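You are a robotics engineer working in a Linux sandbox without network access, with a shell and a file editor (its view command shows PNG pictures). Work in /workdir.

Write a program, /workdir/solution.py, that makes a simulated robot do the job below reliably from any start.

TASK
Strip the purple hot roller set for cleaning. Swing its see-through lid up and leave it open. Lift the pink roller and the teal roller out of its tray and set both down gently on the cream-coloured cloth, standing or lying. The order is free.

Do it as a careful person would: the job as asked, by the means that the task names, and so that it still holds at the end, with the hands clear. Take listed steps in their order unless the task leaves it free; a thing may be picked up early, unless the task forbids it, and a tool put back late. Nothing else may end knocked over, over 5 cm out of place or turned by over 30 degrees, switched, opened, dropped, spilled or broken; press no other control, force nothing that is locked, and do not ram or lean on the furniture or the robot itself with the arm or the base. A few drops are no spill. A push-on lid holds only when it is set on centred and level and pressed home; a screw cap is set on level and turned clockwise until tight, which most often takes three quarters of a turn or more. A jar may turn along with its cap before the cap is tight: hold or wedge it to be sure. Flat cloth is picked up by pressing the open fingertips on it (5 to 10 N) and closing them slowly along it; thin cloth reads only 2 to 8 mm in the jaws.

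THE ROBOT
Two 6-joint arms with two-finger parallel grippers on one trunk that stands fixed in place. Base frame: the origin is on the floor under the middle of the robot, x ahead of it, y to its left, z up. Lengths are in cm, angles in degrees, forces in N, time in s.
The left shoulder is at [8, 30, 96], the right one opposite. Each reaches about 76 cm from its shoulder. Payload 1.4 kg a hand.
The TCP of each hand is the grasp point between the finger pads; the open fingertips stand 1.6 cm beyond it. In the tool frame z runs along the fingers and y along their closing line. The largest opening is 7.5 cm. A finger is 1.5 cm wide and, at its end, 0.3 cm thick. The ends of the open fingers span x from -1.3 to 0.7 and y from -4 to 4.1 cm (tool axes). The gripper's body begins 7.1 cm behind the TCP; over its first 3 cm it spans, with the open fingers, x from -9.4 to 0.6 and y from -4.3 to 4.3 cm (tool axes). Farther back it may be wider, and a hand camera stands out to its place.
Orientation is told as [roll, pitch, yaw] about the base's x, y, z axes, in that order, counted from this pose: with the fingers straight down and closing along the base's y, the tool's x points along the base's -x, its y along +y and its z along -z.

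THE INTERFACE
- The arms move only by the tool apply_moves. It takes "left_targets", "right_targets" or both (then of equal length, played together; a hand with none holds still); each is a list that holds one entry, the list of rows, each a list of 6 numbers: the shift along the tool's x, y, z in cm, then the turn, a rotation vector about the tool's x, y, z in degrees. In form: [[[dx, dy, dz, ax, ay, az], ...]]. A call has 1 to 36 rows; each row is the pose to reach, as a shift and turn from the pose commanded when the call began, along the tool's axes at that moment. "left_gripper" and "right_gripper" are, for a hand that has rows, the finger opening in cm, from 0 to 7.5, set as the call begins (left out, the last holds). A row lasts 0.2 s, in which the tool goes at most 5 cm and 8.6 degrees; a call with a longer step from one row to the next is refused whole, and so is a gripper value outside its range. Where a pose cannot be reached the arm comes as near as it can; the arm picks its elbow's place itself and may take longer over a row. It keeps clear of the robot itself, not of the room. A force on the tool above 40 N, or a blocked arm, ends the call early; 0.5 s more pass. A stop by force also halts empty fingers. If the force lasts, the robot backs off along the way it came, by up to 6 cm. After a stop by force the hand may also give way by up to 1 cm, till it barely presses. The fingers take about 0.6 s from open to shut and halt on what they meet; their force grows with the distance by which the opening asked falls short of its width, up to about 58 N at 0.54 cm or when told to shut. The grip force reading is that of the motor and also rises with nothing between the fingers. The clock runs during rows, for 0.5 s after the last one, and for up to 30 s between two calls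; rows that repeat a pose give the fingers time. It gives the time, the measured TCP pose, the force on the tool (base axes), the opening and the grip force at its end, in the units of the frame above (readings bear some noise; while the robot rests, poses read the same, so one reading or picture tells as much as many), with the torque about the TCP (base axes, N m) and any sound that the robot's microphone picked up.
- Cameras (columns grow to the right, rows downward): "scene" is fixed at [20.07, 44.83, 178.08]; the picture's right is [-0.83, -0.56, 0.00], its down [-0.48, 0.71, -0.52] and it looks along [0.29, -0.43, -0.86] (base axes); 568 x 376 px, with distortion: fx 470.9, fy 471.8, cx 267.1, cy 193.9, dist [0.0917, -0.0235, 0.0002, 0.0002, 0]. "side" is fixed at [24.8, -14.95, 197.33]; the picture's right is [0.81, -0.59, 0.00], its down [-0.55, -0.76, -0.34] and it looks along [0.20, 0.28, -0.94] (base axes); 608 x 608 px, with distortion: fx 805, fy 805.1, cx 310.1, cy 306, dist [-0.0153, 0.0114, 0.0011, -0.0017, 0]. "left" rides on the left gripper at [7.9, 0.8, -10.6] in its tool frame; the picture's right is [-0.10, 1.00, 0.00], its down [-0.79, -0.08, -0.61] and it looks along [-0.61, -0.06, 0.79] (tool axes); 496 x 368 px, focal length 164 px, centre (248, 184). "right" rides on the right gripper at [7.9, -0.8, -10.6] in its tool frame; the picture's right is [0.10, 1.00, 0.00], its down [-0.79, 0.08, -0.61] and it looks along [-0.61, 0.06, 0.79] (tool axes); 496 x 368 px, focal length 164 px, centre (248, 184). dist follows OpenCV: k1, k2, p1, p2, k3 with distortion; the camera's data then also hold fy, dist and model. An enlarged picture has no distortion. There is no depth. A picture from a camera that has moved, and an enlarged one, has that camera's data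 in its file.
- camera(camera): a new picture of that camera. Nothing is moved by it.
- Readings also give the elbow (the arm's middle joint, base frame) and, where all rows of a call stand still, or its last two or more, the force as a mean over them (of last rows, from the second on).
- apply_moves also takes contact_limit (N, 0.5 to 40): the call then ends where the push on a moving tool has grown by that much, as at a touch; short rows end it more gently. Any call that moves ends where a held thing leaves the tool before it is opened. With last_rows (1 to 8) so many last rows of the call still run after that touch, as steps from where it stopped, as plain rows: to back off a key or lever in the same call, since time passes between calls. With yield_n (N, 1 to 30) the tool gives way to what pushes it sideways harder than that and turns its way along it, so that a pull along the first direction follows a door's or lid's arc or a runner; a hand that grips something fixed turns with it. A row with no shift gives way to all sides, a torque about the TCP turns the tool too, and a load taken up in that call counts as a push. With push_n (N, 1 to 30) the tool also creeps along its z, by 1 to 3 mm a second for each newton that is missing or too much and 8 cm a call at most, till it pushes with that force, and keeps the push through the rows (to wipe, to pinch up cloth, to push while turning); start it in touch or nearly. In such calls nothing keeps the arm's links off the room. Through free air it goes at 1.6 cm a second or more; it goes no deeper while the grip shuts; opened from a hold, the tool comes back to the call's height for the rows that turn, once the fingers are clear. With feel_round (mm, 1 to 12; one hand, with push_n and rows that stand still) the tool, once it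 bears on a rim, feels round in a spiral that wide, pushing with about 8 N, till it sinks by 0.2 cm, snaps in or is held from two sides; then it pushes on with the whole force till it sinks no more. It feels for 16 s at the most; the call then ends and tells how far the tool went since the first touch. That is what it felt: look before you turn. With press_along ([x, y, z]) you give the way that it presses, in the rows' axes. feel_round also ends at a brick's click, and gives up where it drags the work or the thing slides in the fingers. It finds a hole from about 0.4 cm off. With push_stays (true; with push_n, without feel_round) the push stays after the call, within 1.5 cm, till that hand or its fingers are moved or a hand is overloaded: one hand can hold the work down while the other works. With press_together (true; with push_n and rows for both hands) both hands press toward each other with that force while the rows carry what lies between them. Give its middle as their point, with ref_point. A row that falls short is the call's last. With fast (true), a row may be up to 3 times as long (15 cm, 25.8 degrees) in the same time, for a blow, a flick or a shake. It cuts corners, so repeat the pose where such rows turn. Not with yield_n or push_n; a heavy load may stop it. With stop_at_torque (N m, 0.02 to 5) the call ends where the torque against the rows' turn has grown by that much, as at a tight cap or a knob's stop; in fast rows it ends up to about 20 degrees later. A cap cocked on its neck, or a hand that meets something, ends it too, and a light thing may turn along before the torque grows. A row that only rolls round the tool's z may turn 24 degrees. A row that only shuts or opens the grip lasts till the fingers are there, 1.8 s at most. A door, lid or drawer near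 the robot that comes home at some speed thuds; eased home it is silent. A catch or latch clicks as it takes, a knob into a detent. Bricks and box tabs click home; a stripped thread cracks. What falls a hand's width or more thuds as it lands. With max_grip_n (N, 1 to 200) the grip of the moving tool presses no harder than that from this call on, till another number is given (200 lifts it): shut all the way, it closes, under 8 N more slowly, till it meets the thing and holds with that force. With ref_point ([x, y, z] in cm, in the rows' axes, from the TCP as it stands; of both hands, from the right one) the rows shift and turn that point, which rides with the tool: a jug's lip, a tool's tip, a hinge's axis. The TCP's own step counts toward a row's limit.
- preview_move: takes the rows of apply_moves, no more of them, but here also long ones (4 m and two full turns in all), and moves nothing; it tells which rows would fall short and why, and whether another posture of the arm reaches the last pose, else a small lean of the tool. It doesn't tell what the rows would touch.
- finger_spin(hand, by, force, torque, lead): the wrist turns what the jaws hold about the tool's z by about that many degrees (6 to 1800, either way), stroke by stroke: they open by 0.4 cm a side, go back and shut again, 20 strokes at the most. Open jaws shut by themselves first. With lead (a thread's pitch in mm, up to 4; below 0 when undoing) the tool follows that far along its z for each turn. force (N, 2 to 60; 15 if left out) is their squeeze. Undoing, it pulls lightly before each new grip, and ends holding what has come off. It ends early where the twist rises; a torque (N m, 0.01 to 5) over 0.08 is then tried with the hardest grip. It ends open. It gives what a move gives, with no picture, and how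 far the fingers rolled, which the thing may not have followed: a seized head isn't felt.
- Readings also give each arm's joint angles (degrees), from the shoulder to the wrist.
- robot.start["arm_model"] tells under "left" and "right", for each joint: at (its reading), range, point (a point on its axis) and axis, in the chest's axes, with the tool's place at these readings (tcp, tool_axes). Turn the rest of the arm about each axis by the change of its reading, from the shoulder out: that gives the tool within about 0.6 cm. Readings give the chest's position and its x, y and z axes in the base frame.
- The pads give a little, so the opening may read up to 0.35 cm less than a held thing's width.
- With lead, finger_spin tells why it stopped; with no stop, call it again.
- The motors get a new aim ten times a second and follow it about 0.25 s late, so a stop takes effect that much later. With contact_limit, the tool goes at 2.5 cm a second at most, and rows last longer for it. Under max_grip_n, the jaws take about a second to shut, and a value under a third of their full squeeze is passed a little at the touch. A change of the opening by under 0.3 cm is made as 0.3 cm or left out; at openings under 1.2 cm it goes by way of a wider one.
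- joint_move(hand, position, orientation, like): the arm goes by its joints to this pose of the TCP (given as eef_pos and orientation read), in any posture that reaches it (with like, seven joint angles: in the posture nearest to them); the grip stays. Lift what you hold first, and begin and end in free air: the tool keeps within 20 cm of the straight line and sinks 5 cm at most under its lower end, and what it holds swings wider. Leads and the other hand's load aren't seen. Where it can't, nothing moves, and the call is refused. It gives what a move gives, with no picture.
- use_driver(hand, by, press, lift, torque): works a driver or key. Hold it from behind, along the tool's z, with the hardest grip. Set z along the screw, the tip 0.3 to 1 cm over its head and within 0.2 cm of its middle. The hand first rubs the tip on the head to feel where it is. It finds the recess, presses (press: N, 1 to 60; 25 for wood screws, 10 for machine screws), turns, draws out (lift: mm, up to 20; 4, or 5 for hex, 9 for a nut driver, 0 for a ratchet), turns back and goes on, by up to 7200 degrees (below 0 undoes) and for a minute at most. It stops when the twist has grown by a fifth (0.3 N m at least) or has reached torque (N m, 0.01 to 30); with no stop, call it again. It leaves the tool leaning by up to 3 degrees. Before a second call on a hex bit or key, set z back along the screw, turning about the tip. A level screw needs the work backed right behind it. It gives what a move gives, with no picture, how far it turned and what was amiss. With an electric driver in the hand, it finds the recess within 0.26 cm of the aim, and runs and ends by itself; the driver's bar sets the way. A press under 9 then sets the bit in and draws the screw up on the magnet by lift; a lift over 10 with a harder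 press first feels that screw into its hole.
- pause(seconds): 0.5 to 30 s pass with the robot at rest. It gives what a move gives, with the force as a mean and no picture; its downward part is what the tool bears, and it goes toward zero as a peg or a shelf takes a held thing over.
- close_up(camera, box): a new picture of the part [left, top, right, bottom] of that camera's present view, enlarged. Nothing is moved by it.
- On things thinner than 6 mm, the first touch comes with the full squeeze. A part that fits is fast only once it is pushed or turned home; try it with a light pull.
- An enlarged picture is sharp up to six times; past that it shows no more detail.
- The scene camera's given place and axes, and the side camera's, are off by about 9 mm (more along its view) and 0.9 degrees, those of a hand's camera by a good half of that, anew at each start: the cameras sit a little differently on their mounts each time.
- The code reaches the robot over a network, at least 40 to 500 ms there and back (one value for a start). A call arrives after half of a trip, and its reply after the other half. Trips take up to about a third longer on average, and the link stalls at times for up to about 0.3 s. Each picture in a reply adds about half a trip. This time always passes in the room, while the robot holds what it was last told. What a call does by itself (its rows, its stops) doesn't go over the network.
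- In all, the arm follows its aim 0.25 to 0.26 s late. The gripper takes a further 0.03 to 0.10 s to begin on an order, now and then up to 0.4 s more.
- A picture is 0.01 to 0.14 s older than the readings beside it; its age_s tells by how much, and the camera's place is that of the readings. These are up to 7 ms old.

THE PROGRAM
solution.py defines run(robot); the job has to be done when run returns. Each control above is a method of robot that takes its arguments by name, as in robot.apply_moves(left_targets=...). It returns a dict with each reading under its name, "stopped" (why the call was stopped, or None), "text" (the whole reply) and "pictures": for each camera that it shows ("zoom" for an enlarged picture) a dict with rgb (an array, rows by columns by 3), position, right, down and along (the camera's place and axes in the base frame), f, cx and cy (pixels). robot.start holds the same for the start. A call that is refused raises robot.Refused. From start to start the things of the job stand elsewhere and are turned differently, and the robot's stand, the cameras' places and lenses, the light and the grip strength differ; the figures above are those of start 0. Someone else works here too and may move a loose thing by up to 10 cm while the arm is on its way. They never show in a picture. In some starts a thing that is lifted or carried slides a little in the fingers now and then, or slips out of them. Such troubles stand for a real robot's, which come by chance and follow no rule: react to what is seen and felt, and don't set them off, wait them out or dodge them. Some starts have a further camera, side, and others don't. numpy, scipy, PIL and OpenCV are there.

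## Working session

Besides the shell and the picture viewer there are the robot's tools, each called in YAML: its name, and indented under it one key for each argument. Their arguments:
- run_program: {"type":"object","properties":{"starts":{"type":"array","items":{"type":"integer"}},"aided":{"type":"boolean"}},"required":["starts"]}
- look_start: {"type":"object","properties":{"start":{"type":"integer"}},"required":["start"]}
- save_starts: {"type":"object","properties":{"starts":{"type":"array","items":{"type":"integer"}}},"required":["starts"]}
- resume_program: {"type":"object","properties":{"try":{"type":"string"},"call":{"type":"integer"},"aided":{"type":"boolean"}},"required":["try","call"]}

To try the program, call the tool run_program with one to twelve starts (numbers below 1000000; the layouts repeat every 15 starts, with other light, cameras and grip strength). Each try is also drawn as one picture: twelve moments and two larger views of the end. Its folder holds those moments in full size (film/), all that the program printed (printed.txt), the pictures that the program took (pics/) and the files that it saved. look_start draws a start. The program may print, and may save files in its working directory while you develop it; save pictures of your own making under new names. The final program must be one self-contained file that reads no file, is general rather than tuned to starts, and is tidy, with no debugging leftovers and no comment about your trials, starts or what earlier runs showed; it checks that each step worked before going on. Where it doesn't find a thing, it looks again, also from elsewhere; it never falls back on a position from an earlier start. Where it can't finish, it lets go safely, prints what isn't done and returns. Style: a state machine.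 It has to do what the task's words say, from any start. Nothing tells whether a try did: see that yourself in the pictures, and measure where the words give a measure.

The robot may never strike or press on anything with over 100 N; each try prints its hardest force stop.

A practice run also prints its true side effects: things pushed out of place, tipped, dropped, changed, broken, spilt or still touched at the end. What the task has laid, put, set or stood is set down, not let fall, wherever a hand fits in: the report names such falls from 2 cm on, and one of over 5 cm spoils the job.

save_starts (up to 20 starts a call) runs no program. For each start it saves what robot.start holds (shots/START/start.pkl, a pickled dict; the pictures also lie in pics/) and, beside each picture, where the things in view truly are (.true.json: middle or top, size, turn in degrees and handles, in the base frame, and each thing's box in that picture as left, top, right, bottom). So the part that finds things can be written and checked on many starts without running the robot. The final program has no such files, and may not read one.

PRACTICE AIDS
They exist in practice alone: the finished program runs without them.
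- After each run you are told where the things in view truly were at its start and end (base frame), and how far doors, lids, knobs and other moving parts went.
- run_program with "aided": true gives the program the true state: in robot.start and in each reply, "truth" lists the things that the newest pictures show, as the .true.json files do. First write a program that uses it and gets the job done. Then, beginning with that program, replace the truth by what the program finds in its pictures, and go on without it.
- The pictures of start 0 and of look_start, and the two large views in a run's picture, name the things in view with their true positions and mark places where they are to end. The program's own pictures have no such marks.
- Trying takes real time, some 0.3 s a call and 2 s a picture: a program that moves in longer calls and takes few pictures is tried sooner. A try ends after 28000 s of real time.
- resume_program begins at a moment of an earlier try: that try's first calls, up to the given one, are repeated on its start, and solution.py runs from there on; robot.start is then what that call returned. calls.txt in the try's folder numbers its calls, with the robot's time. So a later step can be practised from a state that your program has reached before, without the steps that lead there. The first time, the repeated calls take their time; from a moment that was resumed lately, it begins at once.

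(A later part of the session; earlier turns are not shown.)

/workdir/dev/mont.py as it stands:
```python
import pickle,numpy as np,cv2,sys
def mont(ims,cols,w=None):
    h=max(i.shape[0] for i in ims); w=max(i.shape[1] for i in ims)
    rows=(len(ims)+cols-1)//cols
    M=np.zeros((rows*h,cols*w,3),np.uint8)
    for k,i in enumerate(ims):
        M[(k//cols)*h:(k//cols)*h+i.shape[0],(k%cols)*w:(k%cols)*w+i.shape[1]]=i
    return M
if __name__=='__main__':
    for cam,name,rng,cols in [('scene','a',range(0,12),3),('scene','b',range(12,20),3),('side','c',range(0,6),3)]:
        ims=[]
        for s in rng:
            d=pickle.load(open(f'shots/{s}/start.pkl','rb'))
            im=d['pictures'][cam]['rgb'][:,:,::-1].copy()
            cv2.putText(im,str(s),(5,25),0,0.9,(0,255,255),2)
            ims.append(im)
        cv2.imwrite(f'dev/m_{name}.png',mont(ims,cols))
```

View /workdir/dev/m_a.png

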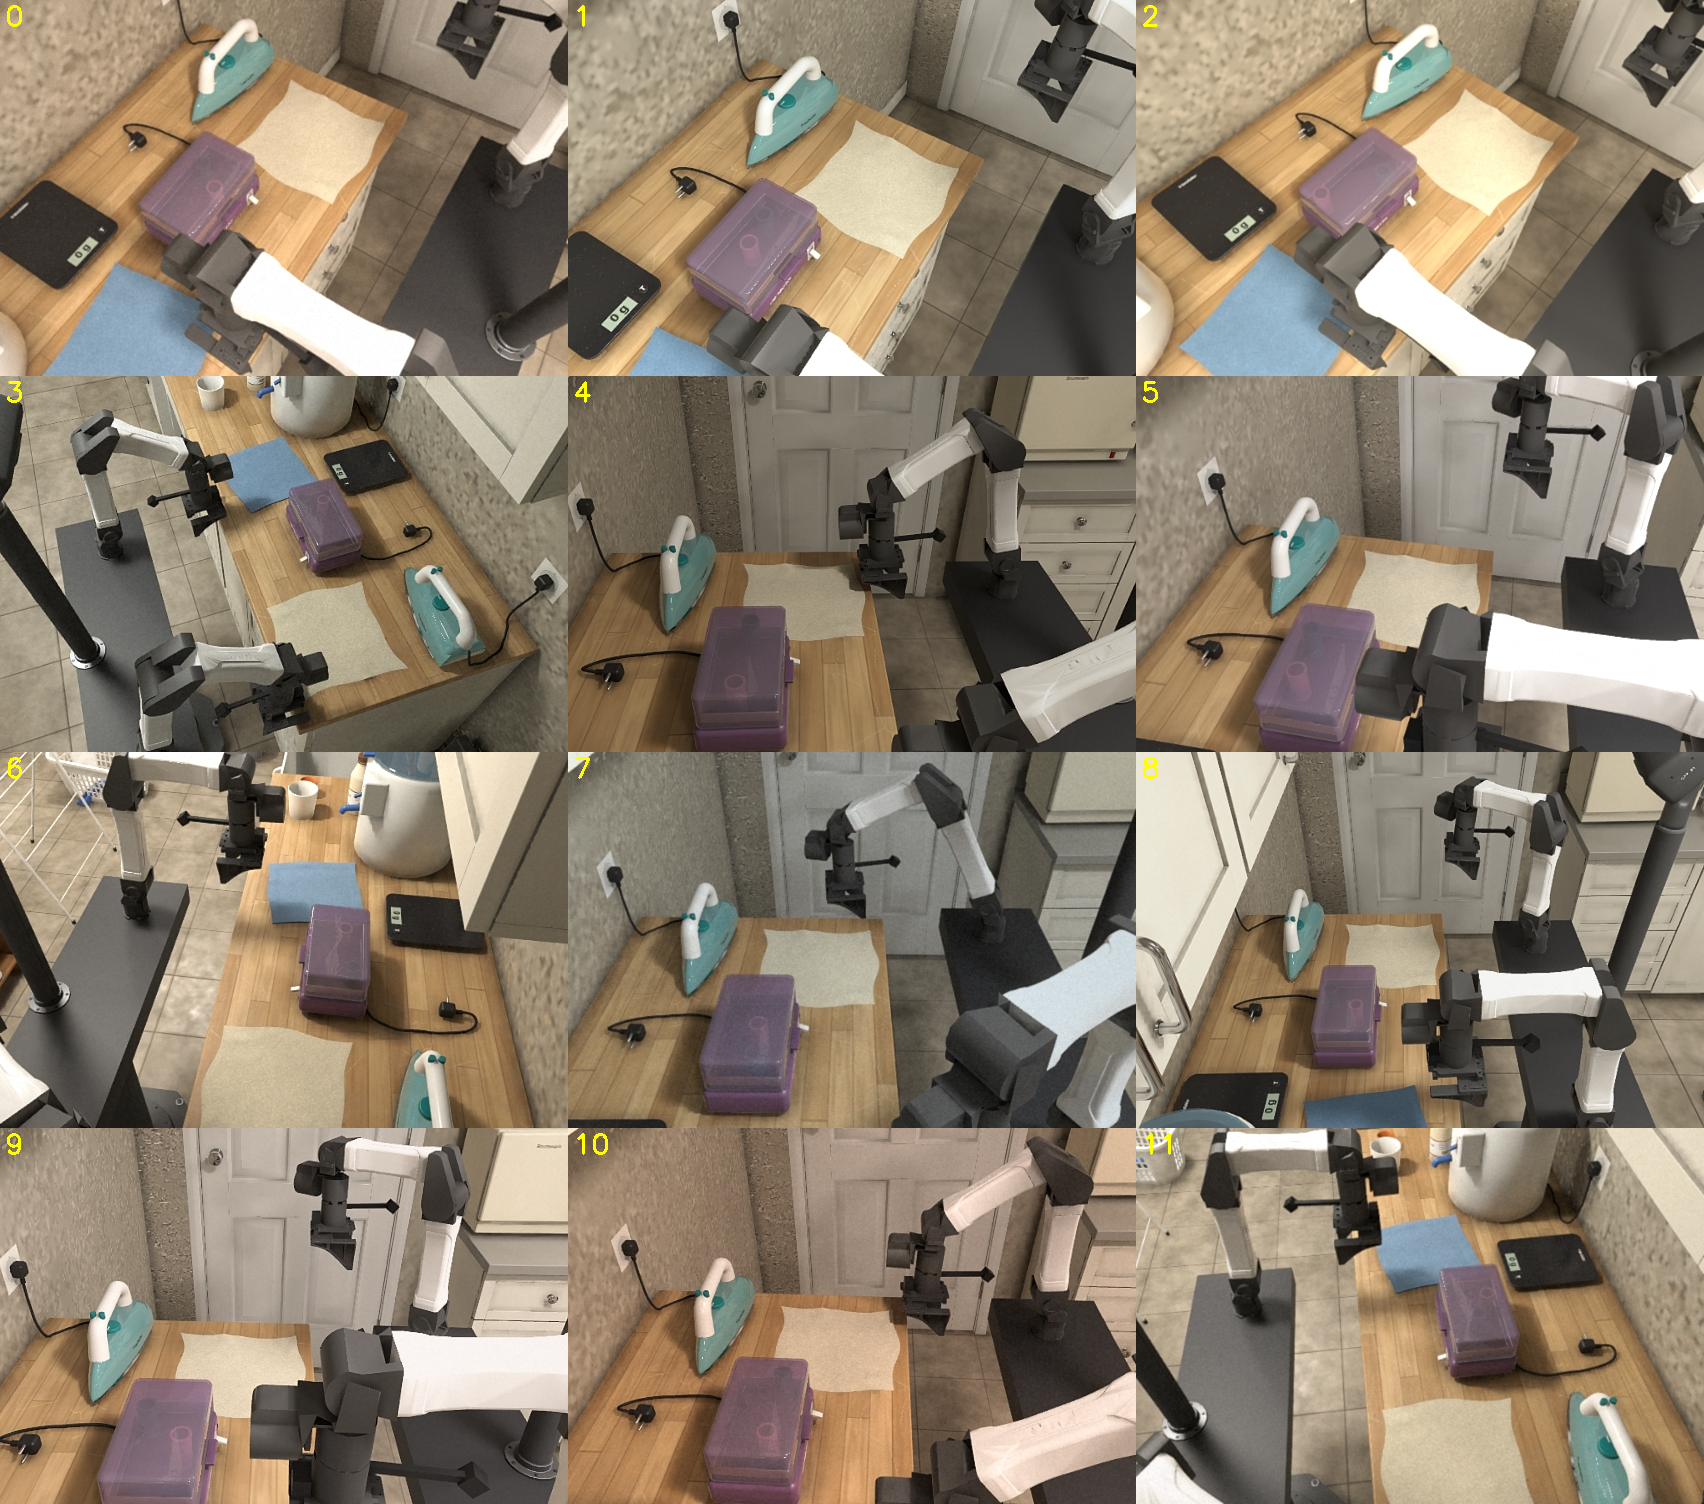

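View /workdir/dev/m_c.png

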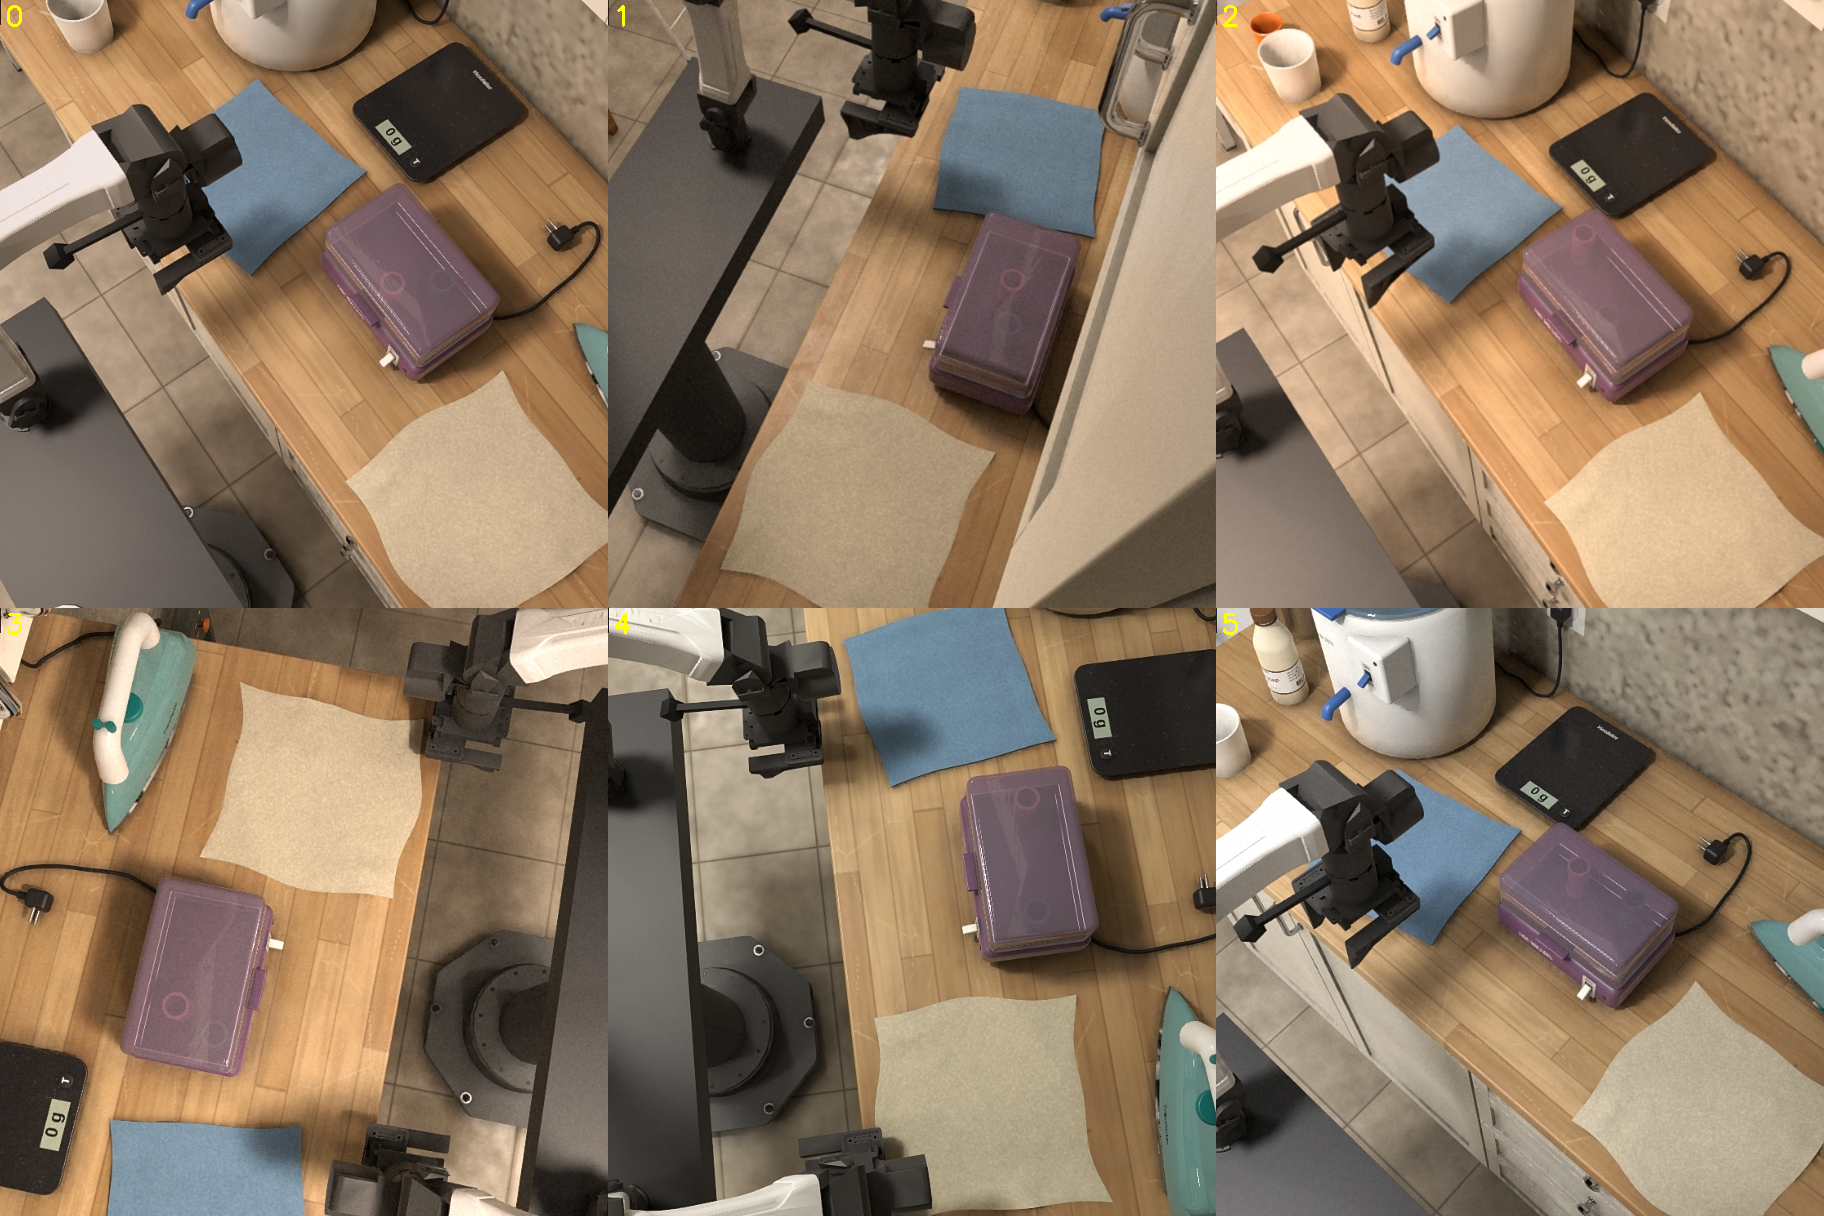

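```bash
cd /workdir; cat > dev/lib0.py <<'E'
import numpy as np, cv2, pickle
from scipy.spatial.transform import Rotation as Rot
R0=np.diag([-1.,1.,-1.])
def rpy(o): return Rot.from_euler('xyz',o,degrees=True).as_matrix()@R0
def to_rpy(R): return Rot.from_matrix(R@R0).as_euler('xyz',degrees=True)
def project(c,P):
    P=np.atleast_2d(P)-c['position']
    x=P@c['right'];y=P@c['down'];z=P@c['along']
    x=x/z;y=y/z
    if 'dist' in c and c['dist'] is not None:
        k1,k2,p1,p2,k3=c['dist']; r2=x*x+y*y; k=1+k1*r2+k2*r2**2+k3*r2**3
        x,y=x*k+2*p1*x*y+p2*(r2+2*x*x), y*k+p1*(r2+2*y*y)+2*p2*x*y
    return np.c_[c['cx']+c['f']*x,c['cy']+c.get('fy',c['f'])*y]
class Bot:
    def __init__(s,robot,hand='left'):
        s.r=robot; s.last=robot.start; s.h=hand; s.n=0; s.log=[]
    def pose(s):
        return np.array(s.last[s.h+'_eef_pos']),rpy(s.last[s.h+'_orientation'])
    def show(s,tag=''):
        l=s.last;h=s.h
        print(tag,'t',l['time_s'],l[h+'_eef_pos'],l[h+'_orientation'],'F',l[h+'_wrist_force'],'w',l[h+'_width'],l[h+'_finger_force'],'q',l[h+'_joint angles'],l['stopped'])
    def path(s,poses,grip=None,step=3.,rstep=7.,hold=0,**kw):
        p0,R0_=s.pose(); rows=[]; pp,RR=p0,R0_
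        for p,R in poses:
            p=np.array(p,float)
            rv=Rot.from_matrix(RR.T@R).as_rotvec()
            n=int(max(1,np.ceil(np.linalg.norm(p-pp)/step),np.ceil(np.degrees(np.linalg.norm(rv))/rstep)))
            for i in range(1,n+1):
                q=pp+(p-pp)*i/n; Q=RR@Rot.from_rotvec(rv*i/n).as_matrix()
                rows.append([float(v) for v in np.r_[R0_.T@(q-p0),np.degrees(Rot.from_matrix(R0_.T@Q).as_rotvec())]])
            pp,RR=p,R
        rows+= [rows[-1]]*hold
        a={s.h+'_targets':[rows]}
        if grip is not None: a[s.h+'_gripper']=grip
        s.last=s.r.apply_moves(**a,**kw)
        return s.last
    def go(s,p,o,**kw):
        r=s.path([(p,rpy(o))],**kw); s.show('go %s %s ->'%(np.round(p,1),np.round(o,1))); return r
    def zoom(s,cam,P,half):
        c=s.r.camera(camera=cam)['pictures'][cam]
        u,v=project(c,np.array(P,float))[0]
        H,W=c['rgb'].shape[:2]
        box=[int(max(0,u-half)),int(max(0,v-half)),int(min(W,u+half)),int(min(H,v+half))]
        return s.r.close_up(camera=cam,box=box)
E
cat dev/lib0.py > solution.py; cat >> solution.py <<'E'
def run(robot):
    b=Bot(robot)
    r=b.zoom('side',[56,11,97],110); print(r['text']); print({k:(v if k!='rgb' else v.shape) for k,v in r['pictures']['zoom'].items()})
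    r=b.zoom('side',[51,9,96],50)
    r=b.zoom('scene',[56,11,97],70)
    r=b.go([38,18,115],[0,0,0]); print(r['text']); print(r.keys(), r['pictures'].keys())
    r=b.go([42,11,108],[0,-20,0]); 
    robot.camera(camera='left')
    r=b.go([44,11,100],[0,-35,0]); 
    robot.camera(camera='left')
    r=robot.close_up(camera='left',box=[148,60,348,260])
    r=b.zoom('side',[42,11,103],110)
    r=b.zoom('scene',[42,11,103],80)
    r=b.go([44,11,100],[0,-35,0],grip=0,hold=4); 
    robot.camera(camera='left')
    r=b.zoom('scene',[42,11,103],80)
E
```

```text
(no output)
```

run_program:
  starts: [0]
  aided: true

```text
start 0: the program ran to its end; ended at 12 s after 20 calls; force stops 0; side effects: none; picture: runs/002_start0/film.png
truly, at the start (base frame, cm): hot roller lid middle [57.9, 11.0, 100.7], turned to -0.0 degrees (shut 0.0, open 95.0); hair roller middle [54.6, 10.5, 99.1], turned -91.0 degrees; cotton handkerchief middle [48.7, -17.7, 90.1], its own corners [[62.9, -31.5, 90.1], [62.7, -5.5, 90.2], [36.2, -5.0, 90.1], [36.4, -31.0, 90.5]], 100% lying open; hair roller middle [59.9, 7.1, 99.1], turned 47.0 degrees; blue washcloth middle [51.8, 40.1, 90.3], its own corners [[66.2, 30.2, 90.3], [62.1, 53.7, 90.3], [38.2, 49.8, 90.3], [42.4, 26.2, 90.4]], 100% lying open; hot roller set power switch middle [50.1, 4.5, 92.8], turned to -24.0 degrees (shut -24.0, open 24.0); hot roller set middle [58.0, 11.0, 94.2], turned -90.0 degrees; spin dryer power switch middle [60.1, 54.5, 110.6], turned to -24.0 degrees (shut -24.0, open 24.0); counter scale tare button middle [72.4, 26.5, 91.9], slid to -0.0 (shut 0.0, open 0.2)
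truly, at the end (base frame, cm): hot roller lid middle [57.9, 11.0, 100.7], turned to -0.0 degrees (shut 0.0, open 95.0); hair roller middle [54.6, 10.5, 99.1], turned -91.0 degrees; cotton handkerchief middle [48.7, -17.7, 90.1], its own corners [[62.9, -31.5, 90.1], [62.7, -5.5, 90.2], [36.2, -5.0, 90.1], [36.4, -31.0, 90.5]], 100% lying open; hair roller middle [59.9, 7.1, 99.1], turned 47.0 degrees; hot roller set power switch middle [50.1, 4.5, 92.8], turned to -24.0 degrees (shut -24.0, open 24.0); hot roller set middle [58.0, 11.0, 94.2], turned -90.0 degrees; blue washcloth middle [51.8, 40.1, 90.3], its own corners [[66.2, 30.2, 90.3], [62.1, 53.7, 90.3], [38.2, 49.8, 90.3], [42.4, 26.2, 90.4]], 100% lying open; counter scale tare button middle [72.4, 26.5, 91.9], slid to -0.0 (shut 0.0, open 0.2); folding counter side top drawer middle [53.6, -10.8, 74.2], slid to 0.0 (shut 0.0, open 36.0); hot roller set cord middle [77.8, 0.6, 90.7]; hot roller set plug middle [82.0, 5.6, 91.4], turned 109.0 degrees; counter scale middle [81.0, 32.0, 90.9], turned -90.0 degrees
truly, parts that move: hot roller lid turns from 0 (shut) to 95 (open) degrees: -0 at the start, -0 to -0 on the way, -0 at the end; hot roller set power switch turns from -24 (shut) to 24 (open) degrees: -24 at the start, -24 to -24 on the way, -24 at the end; spin dryer power switch turns from -24 (shut) to 24 (open) degrees: -24 at the start, -24 to -24 on the way, -24 at the end; counter scale tare button slides from 0 (shut) to 2 (open) mm: -0 at the start, -0 to -0 on the way, -0 at the end; folding counter side top drawer slides from 0 (shut) to 360 (open) mm: 0 at the start, 0 to 0 on the way, 0 at the end; steam iron heat dial turns from 0 (shut) to 270 (open) degrees: 0 at the start, 0 to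 0 on the way, 0 at the end
2.76 times; it has an f, cx and cy of its own
{'position': array([ 24.8 , -14.95, 197.33]), 'right': array([ 0.8073, -0.5902,  0.    ]), 'down': array([-0.5544, -0.7583, -0.343 ]), 'along': array([ 0.2024,  0.2769, -0.9393]), 'f': 2219.6, 'cx': 102.2, 'cy': 359.4, 'age_s': 0.049, 'rgb': (608, 608, 3)}
go [ 38  18 115] [0 0 0] -> t 2.8 [30.64, 30.02, 103.31] [0.4, -0.2, 0.1] F [-2.5, 1.0, -2.1] w 7.51 0.1 q [0.1, 4.9, 0.0, 87.3, 87.6, 90.4, 0.2] None
time_s: 2.8
left_eef_pos: [30.64, 30.02, 103.31]
left_orientation: [0.4, -0.2, 0.1]
left_wrist_force: [-2.5, 1.0, -2.1]
left_moment: [-0.02, 0.01, -0.01]
left_width: 7.51
left_finger_force: 0.1
left_joint angles: [0.1, 4.9, 0.0, 87.3, 87.6, 90.4, 0.2]
left_elbow: [10.19, 30.0, 122.3]
left hand out of reach, approached as far as the arm can: row 1 (row 1: joint 4 at its end (1 is at the shoulder); short by 2.3 cm and 0.0 degrees)
right_eef_pos: [23.8, -46.29, 103.47]
right_orientation: [-0.5, -0.4, -0.2]
right_wrist_force: [0.0, 0.4, 0.6]
right_moment: [0.0, 0.01, -0.01]
right_width: 7.51
right_finger_force: 0.2
right_joint angles: [-36.2, 1.3, 0.0, 90.7, 87.4, 90.2, -36.0]
right_elbow: [8.11, -31.51, 122.39]
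left joints allow a turn about the tool's z of: [120.0, -120.0]
chest position: [-0.0, -0.01, 95.99]
chest axes: [[1.0, 0.0, 0.0], [0.0, 1.0, 0.0], [0.0, 0.0, 1.0]]
dict_keys(['stopped', 'text', 'time_s', 'left_eef_pos', 'left_orientation', 'left_wrist_force', 'left_moment', 'left_width', 'left_finger_force', 'left_joint angles', 'left_elbow', 'left hand out of reach, approached as far as the arm can', 'right_eef_pos', 'right_orientation', 'right_wrist_force', 'right_moment', 'right_width', 'right_finger_force', 'right_joint angles', 'right_elbow', "left joints allow a turn about the tool's z of", 'chest position', 'chest axes', 'truth', 'pictures']) dict_keys([])
go [ 42  11 108] [  0 -20   0] -> t 5.1 [40.74, 12.74, 107.69] [-0.6, -18.9, 0.2] F [-3.1, 2.4, -3.5] w 7.51 0.0 q [27.0, 25.3, 0.0, 49.9, 87.6, 97.9, 25.8] None
go [ 44  11 100] [  0 -35   0] -> t 6.8 [44.4, 10.88, 99.52] [0.4, -34.4, -0.1] F [6.4, -3.6, 3.5] w 7.51 0.1 q [30.5, 15.2, 0.0, 87.1, 47.3, 106.9, 25.9] None
go [ 44  11 100] [  0 -35   0] -> t 10.4 [43.97, 11.08, 99.93] [0.3, -34.8, -0.2] F [3.6, -2.0, 0.8] w 0.0 35.9 q [30.6, 13.8, 0.0, 88.1, 47.3, 107.0, 25.7] None
```

```bash
cd /workdir; ls runs/002_start0 runs/002_start0/pics; cat runs/002_start0/calls.txt | cut -c1-200
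```

```text
runs/002_start0:
calls.txt
film
film.png
pics
printed.txt
solution.py

runs/002_start0/pics:
000_left.json
000_left.png
000_right.json
000_right.png
000_scene.json
000_scene.png
000_side.json
000_side.png
001_side.json
001_side.png
002_zoom.json
002_zoom.png
003_side.json
003_side.png
004_zoom.json
004_zoom.png
005_scene.json
005_scene.png
006_zoom.json
006_zoom.png
009_left.json
009_left.png
012_left.json
012_left.png
013_zoom.json
013_zoom.png
014_side.json
014_side.png
015_zoom.json
015_zoom.png
016_scene.json
016_scene.png
017_zoom.json
017_zoom.png
019_left.json
019_left.png
020_scene.json
020_scene.png
021_zoom.json
021_zoom.png
1 0.1 s camera
2 0.5 s close_up
3 0.8 s camera
4 1.2 s close_up
5 1.5 s camera
6 1.8 s close_up
7 2.8 s apply_moves
8 5.1 s apply_moves
9 5.4 s camera
10 6.8 s apply_moves
11 7.0 s camera
12 7.3 s close_up
13 7.6 s camera
14 7.9 s close_up
15 8.2 s camera
16 8.5 s close_up
17 10.4 s apply_moves
18 10.7 s camera
19 11.0 s camera
20 11.3 s close_up
```

```bash
cd /workdir; cat > dev/mm.py <<'E'
import sys,cv2,numpy as np
sys.path.insert(0,'/workdir/dev')
from mont import mont
cols=int(sys.argv[1]); sc=float(sys.argv[2])
ims=[]
for f in sys.argv[3:]:
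    im=cv2.imread(f); im=cv2.resize(im,None,fx=sc,fy=sc,interpolation=cv2.INTER_CUBIC if sc>1 else cv2.INTER_AREA)
    cv2.putText(im,f.split('/')[-1][:-4],(3,14),0,0.5,(0,255,255),1); ims.append(im)
cv2.imwrite('/workdir/dev/v.png',mont(ims,cols))
E
cd runs/002_start0/pics; python3 ../../../dev/mm.py 3 1 002_zoom.png 004_zoom.png 006_zoom.png 009_left.png 012_left.png 013_zoom.png 015_zoom.png 017_zoom.png 019_left.png
```

```text
(no output)
```

View /workdir/dev/v.png

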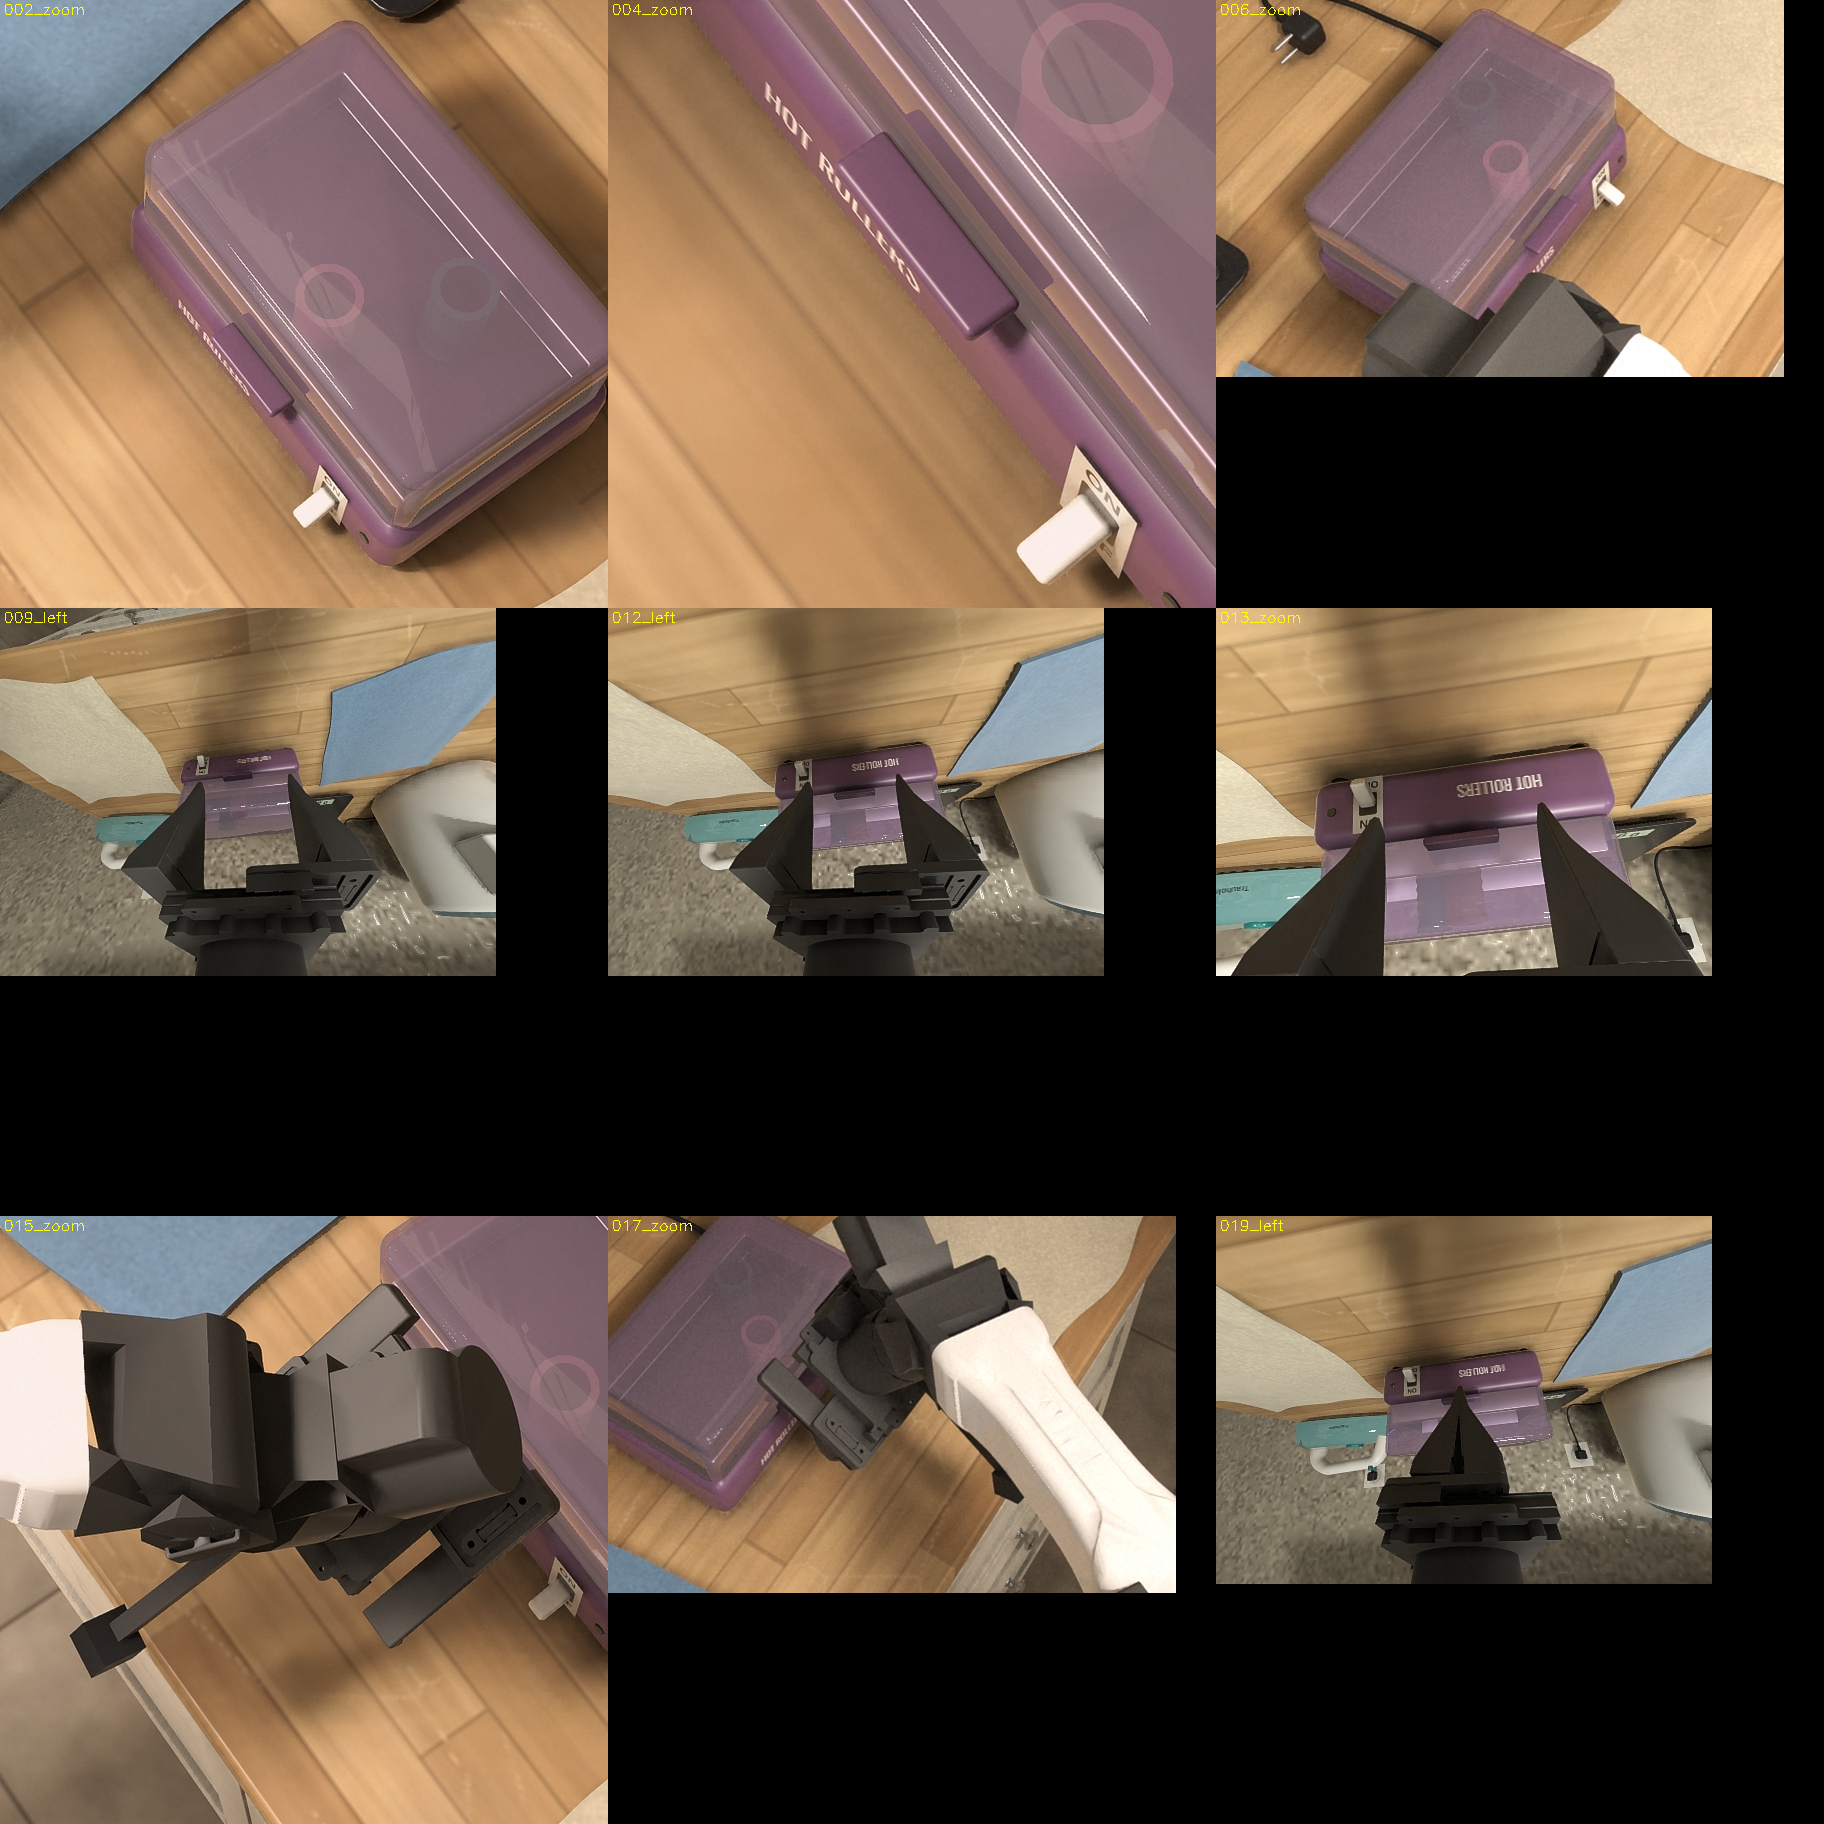

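```bash
cd /workdir; cat >> dev/lib0.py <<'E'
class Kin:
    def __init__(s,start,hand):
        m=start['arm_model'][hand]; s.ix=[i for i,a in enumerate(m['axis']) if np.linalg.norm(a)>0.5]
        s.at=np.array(m['at'])[s.ix]; s.rng=np.array(m['range'])[s.ix]
        s.pt=np.array(m['point'])[s.ix]+np.array(start['chest position']); s.ax=np.array(m['axis'])[s.ix]
        s.ax/=np.linalg.norm(s.ax,axis=1)[:,None]
        s.tcp=np.array(m['tcp'])+np.array(start['chest position']); s.R=np.array(m['tool_axes']).T
    def fk(s,q,full=False):
        R=np.eye(3);t=np.zeros(3);pts=[];axs=[]
        for a,p,d in zip(s.ax,s.pt,np.radians(q-s.at)):
            pts.append(R@p+t);axs.append(R@a)
            Q=cv2.Rodrigues(a*d)[0]; t=t+R@(p-Q@p); R=R@Q
        if full: return R@s.tcp+t,R@s.R,np.array(pts),np.array(axs)
        return R@s.tcp+t,R@s.R
    def ik(s,p,R,q0=None,margin=0):
        q=np.array(s.at if q0 is None else q0,float)
        for it in range(80):
            pp,RR,pts,axs=s.fk(q,True)
            e=np.r_[p-pp,20*cv2.Rodrigues(R@RR.T)[0].ravel()]
            if np.linalg.norm(e)<0.02: break
            J=np.r_[np.cross(axs,pp-pts).T,20*axs.T]
            dq=np.degrees(np.linalg.solve(J.T@J+1.0*np.eye(6),J.T@e))
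            dq*=min(1,20/np.abs(dq).max())
            q=np.clip(q+dq,s.rng[:,0]+margin,s.rng[:,1]-margin)
        return q,np.linalg.norm(e)
E
cat > dev/t1.py <<'E'
import sys; sys.path.insert(0,'dev')
from lib0 import *
np.set_printoptions(precision=1,suppress=True,linewidth=200)
d=pickle.load(open('shots/4/start.pkl','rb'))
k=Kin(d,'left')
print(k.fk(np.array([30.5, 15.2, 87.1, 47.3, 106.9, 25.9]))[0], to_rpy(k.fk(np.array([30.5, 15.2, 87.1, 47.3, 106.9, 25.9]))[1]))
for p in [(50,11,96),(55,6,96),(60,6,107),(70,6,111),(72,6,111),(65,-2,101),(65,-2,108),(55,24,101),(55,24,108),(48,-17,94),(55,-20,94),(45,-8,94)]:
    print(p)
    for yaw in (0,-25):
        out=[]
        for pit in (0,-15,-30,-45,-60,-75,-90):
            q,e=k.ik(np.array(p,float),rpy([0,pit,yaw]))
            out.append('%d:%s'%(pit,'ok(%d)'%np.min(np.r_[q-k.rng[:,0],k.rng[:,1]-q]) if e<0.1 else '--'))
        print('   yaw',yaw,*out)
c=d['pictures']['scene']; print(c['position'],c['along'],c['right'])
E
python3 dev/t1.py
```

```text
[44.4 10.9 99.5] [  0.3 -34.4  -0.1]
(50, 11, 96)
   yaw 0 0:-- -15:ok(9) -30:ok(38) -45:ok(63) -60:ok(61) -75:ok(46) -90:ok(20)
   yaw -25 0:-- -15:ok(11) -30:ok(42) -45:ok(68) -60:ok(56) -75:ok(41) -90:ok(18)
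(55, 6, 96)
   yaw 0 0:-- -15:-- -30:ok(22) -45:ok(55) -60:ok(59) -75:ok(54) -90:ok(27)
   yaw -25 0:-- -15:-- -30:ok(29) -45:ok(62) -60:ok(74) -75:ok(55) -90:ok(24)
(60, 6, 107)
   yaw 0 0:-- -15:-- -30:-- -45:-- -60:ok(52) -75:ok(57) -90:ok(54)
   yaw -25 0:-- -15:-- -30:-- -45:-- -60:ok(61) -75:ok(82) -90:ok(52)
(70, 6, 111)
   yaw 0 0:-- -15:-- -30:-- -45:-- -60:-- -75:-- -90:ok(56)
   yaw -25 0:-- -15:-- -30:-- -45:-- -60:-- -75:ok(27) -90:ok(62)
(72, 6, 111)
   yaw 0 0:-- -15:-- -30:-- -45:-- -60:-- -75:-- -90:ok(45)
   yaw -25 0:-- -15:-- -30:-- -45:-- -60:-- -75:-- -90:ok(52)
(65, -2, 101)
   yaw 0 0:-- -15:-- -30:-- -45:-- -60:-- -75:ok(53) -90:ok(50)
   yaw -25 0:-- -15:-- -30:-- -45:-- -60:ok(29) -75:ok(66) -90:ok(50)
(65, -2, 108)
   yaw 0 0:-- -15:-- -30:-- -45:-- -60:-- -75:ok(31) -90:ok(50)
   yaw -25 0:-- -15:-- -30:-- -45:-- -60:-- -75:ok(51) -90:ok(64)
(55, 24, 101)
   yaw 0 0:-- -15:-- -30:ok(27) -45:ok(56) -60:ok(68) -75:ok(51) -90:ok(32)
   yaw -25 0:-- -15:-- -30:ok(25) -45:ok(53) -60:ok(67) -75:ok(54) -90:ok(33)
(55, 24, 108)
   yaw 0 0:-- -15:-- -30:-- -45:ok(39) -60:ok(67) -75:ok(63) -90:ok(48)
   yaw -25 0:-- -15:-- -30:-- -45:ok(36) -60:ok(64) -75:ok(63) -90:ok(50)
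(48, -17, 94)
   yaw 0 0:-- -15:-- -30:-- -45:-- -60:ok(29) -75:ok(31) -90:ok(26)
   yaw -25 0:-- -15:-- -30:-- -45:ok(14) -60:ok(63) -75:ok(59) -90:ok(35)
(55, -20, 94)
   yaw 0 0:-- -15:-- -30:-- -45:-- -60:-- -75:-- -90:ok(30)
   yaw -25 0:-- -15:-- -30:-- -45:-- -60:-- -75:ok(55) -90:ok(48)
(45, -8, 94)
   yaw 0 0:-- -15:-- -30:ok(14) -45:ok(45) -60:ok(42) -75:ok(33) -90:ok(28)
   yaw -25 0:-- -15:-- -30:ok(32) -45:ok(63) -60:ok(66) -75:ok(53) -90:ok(22)
[ 52.6  69.4 160.8] [-0.  -0.8 -0.6] [-1.   0.1  0. ]
```

```bash
cd /workdir; cat dev/lib0.py > solution.py; cat >> solution.py <<'E'
def run(robot):
    b=Bot(robot)
    C=robot.start['pictures']['side']['position']
    b.go([42,25,108],[0,-45,0]); b.go([52,12,120],[0,-90,-20])
    P=np.array([55,10,122.])
    for name,g in (('top',7.5),('top',0.),('side',4.5)):
        mid=P-np.array([8,-3,0])
        u=(C-mid)/np.linalg.norm(C-mid)
        z=np.array([0.94,-0.34,0]); z-=u*(u@z); z/=np.linalg.norm(z)
        if name=='top': x=-u; y=np.cross(z,x)
        else: y=u; x=np.cross(y,z)
        R=np.c_[x,y,z]
        for i in range(2): b.path([(P,R)],grip=g,hold=2); b.show(name)
        r=b.zoom('side',mid,170)
        pickle.dump(r,open(f'sil_{name}_{g}.pkl','wb'))
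E
```

```text
(no output)
```

run_program:
  starts: [0]

```text
start 0: the program ran to its end; ended at 17 s after 14 calls; force stops 0; side effects: none; picture: runs/003_start0/film.png
truly, at the start (base frame, cm): hot roller lid middle [57.9, 11.0, 100.7], turned to -0.0 degrees (shut 0.0, open 95.0); hair roller middle [54.6, 10.5, 99.1], turned -91.0 degrees; cotton handkerchief middle [48.7, -17.7, 90.1], its own corners [[62.9, -31.5, 90.1], [62.7, -5.5, 90.2], [36.2, -5.0, 90.1], [36.4, -31.0, 90.5]], 100% lying open; hair roller middle [59.9, 7.1, 99.1], turned 47.0 degrees; blue washcloth middle [51.8, 40.1, 90.3], its own corners [[66.2, 30.2, 90.3], [62.1, 53.7, 90.3], [38.2, 49.8, 90.3], [42.4, 26.2, 90.4]], 100% lying open; hot roller set power switch middle [50.1, 4.5, 92.8], turned to -24.0 degrees (shut -24.0, open 24.0); hot roller set middle [58.0, 11.0, 94.2], turned -90.0 degrees; spin dryer power switch middle [60.1, 54.5, 110.6], turned to -24.0 degrees (shut -24.0, open 24.0); counter scale tare button middle [72.4, 26.5, 91.9], slid to -0.0 (shut 0.0, open 0.2)
truly, at the end (base frame, cm): hot roller lid middle [57.9, 11.0, 100.7], turned to -0.0 degrees (shut 0.0, open 95.0); hair roller middle [54.6, 10.5, 99.1], turned -91.0 degrees; cotton handkerchief middle [48.7, -17.7, 90.1], its own corners [[62.9, -31.5, 90.1], [62.7, -5.5, 90.2], [36.2, -5.0, 90.1], [36.4, -31.0, 90.5]], 100% lying open; hair roller middle [59.9, 7.1, 99.1], turned 47.0 degrees; hot roller set middle [58.0, 11.0, 94.2], turned -90.0 degrees; hot roller set power switch middle [50.1, 4.5, 92.8], turned to -24.0 degrees (shut -24.0, open 24.0); counter scale tare button middle [72.4, 26.5, 91.9], slid to -0.0 (shut 0.0, open 0.2); hot roller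 set cord middle [77.8, 0.6, 90.7]; hot roller set plug middle [82.0, 5.6, 91.4], turned 109.0 degrees; steam iron heat dial middle [75.0, -21.5, 97.9], turned to 0.0 degrees (shut 0.0, open 270.0); blue washcloth middle [51.8, 40.1, 90.3], its own corners [[66.2, 30.2, 90.3], [62.1, 53.7, 90.3], [38.2, 49.8, 90.3], [42.4, 26.2, 90.4]], 100% lying open
truly, parts that move: hot roller lid turns from 0 (shut) to 95 (open) degrees: -0 at the start, -0 to -0 on the way, -0 at the end; hot roller set power switch turns from -24 (shut) to 24 (open) degrees: -24 at the start, -24 to -24 on the way, -24 at the end; spin dryer power switch turns from -24 (shut) to 24 (open) degrees: -24 at the start, -24 to -24 on the way, -24 at the end; counter scale tare button slides from 0 (shut) to 2 (open) mm: -0 at the start, -0 to -0 on the way, -0 at the end; steam iron heat dial turns from 0 (shut) to 270 (open) degrees: 0 at the start, 0 to 0 on the way, 0 at the end
go [ 42  25 108] [  0 -45   0] -> t 2.1 [42.09, 25.21, 107.81] [-0.1, -44.3, -0.1] F [-0.8, 0.7, 0.1] w 7.51 0.1 q [9.7, -7.9, 0.0, 98.0, 46.0, 96.6, 6.9] None
go [ 52  12 120] [  0 -90 -20] -> t 4.4 [51.4, 12.19, 120.24] [169.1, -89.8, 171.5] F [-4.1, 3.8, -3.3] w 7.51 0.0 q [22.5, -5.2, 0.0, 103.8, -8.8, 93.2, -0.1] None
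top t 6.2 [55.2, 9.93, 121.8] [106.8, -64.8, -128.4] F [-3.2, 1.7, -0.9] w 7.51 0.1 q [24.6, 3.4, 0.0, 99.3, -19.7, 91.4, -24.4] None
top t 7.5 [55.17, 9.92, 121.85] [106.9, -64.8, -128.6] F [-1.3, 0.6, -1.8] w 7.51 0.1 q [24.6, 3.4, 0.0, 99.2, -19.7, 91.4, -24.4] None
top t 9.6 [55.15, 9.83, 121.92] [106.6, -64.2, -128.3] F [1.7, 0.6, 0.2] w 0.0 36.5 q [24.8, 3.4, 0.0, 99.1, -19.7, 91.4, -25.0] None
top t 10.9 [55.15, 9.85, 121.87] [106.3, -64.4, -128.1] F [0.0, -0.3, -0.9] w 0.0 35.8 q [24.7, 3.4, 0.0, 99.1, -19.5, 91.4, -24.8] None
side t 15.2 [54.55, 10.05, 123.28] [99.1, 23.6, -109.2] F [-0.3, -0.6, 2.1] w 4.52 0.1 q [28.4, 5.0, 0.0, 108.5, -31.9, 95.5, -114.7] None
side t 16.5 [54.97, 9.95, 121.91] [98.1, 24.3, -110.0] F [-1.1, -0.6, 0.9] w 4.52 0.1 q [28.0, 6.0, 0.0, 109.7, -33.1, 94.6, -115.1] None
```

```bash
cd /workdir; cat > dev/t2.py <<'E'
import sys; sys.path.insert(0,'dev')
from lib0 import *
from mont import mont
import glob
ims=[]
for f in ['sil_top_7.5','sil_top_0.0','sil_side_4.5']:
    r=pickle.load(open(f'runs/003_start0/{f}.pkl','rb'))
    c=r['pictures']['zoom']
    if 'left_eef_pos' not in r: 
        import re
        pr={'sil_top_7.5':([55.17, 9.92, 121.85],[106.9, -64.8, -128.6]),'sil_top_0.0':([55.15, 9.85, 121.87],[106.3, -64.4, -128.1]),'sil_side_4.5':([54.97, 9.95, 121.91],[98.1, 24.3, -110.0])}[f]
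    else: pr=r['left_eef_pos'],r['left_orientation']
    p=np.array(pr[0]);R=rpy(pr[1])
    S=22; A=np.arange(-25*S,4*S)/S; B=np.arange(-14*S,14*S)/S
    BB,AA=np.meshgrid(B,A)
    if 'top' in f: L=np.stack([0*AA-2,BB,AA],-1)
    else: L=np.stack([BB,0*AA,AA],-1)
    uv=project(c,p+L.reshape(-1,3)@R.T).reshape(*AA.shape,2).astype(np.float32)
    im=cv2.remap(c['rgb'][:,:,::-1].copy(),uv[...,0],uv[...,1],cv2.INTER_CUBIC)
    im=(255*(im/255.)**0.55).astype(np.uint8)
    for a in range(-24,4,2):
        cv2.line(im,(0,(a+25)*S),(im.shape[1],(a+25)*S),(0,255,0) if a else (0,0,255),1); cv2.putText(im,str(a),(0,(a+25)*S),0,.4,(0,0,0))
    for a in range(-12,14,2):
        cv2.line(im,((a+14)*S,0),((a+14)*S,im.shape[0]),(0,255,0) if a else (0,0,255),1); cv2.putText(im,str(a),((a+14)*S,10),0,.4,(0,0,255))
    ims.append(im)
cv2.imwrite('dev/v.png',mont(ims,3))
E
python3 dev/t2.py
```

```text
(no output)
```

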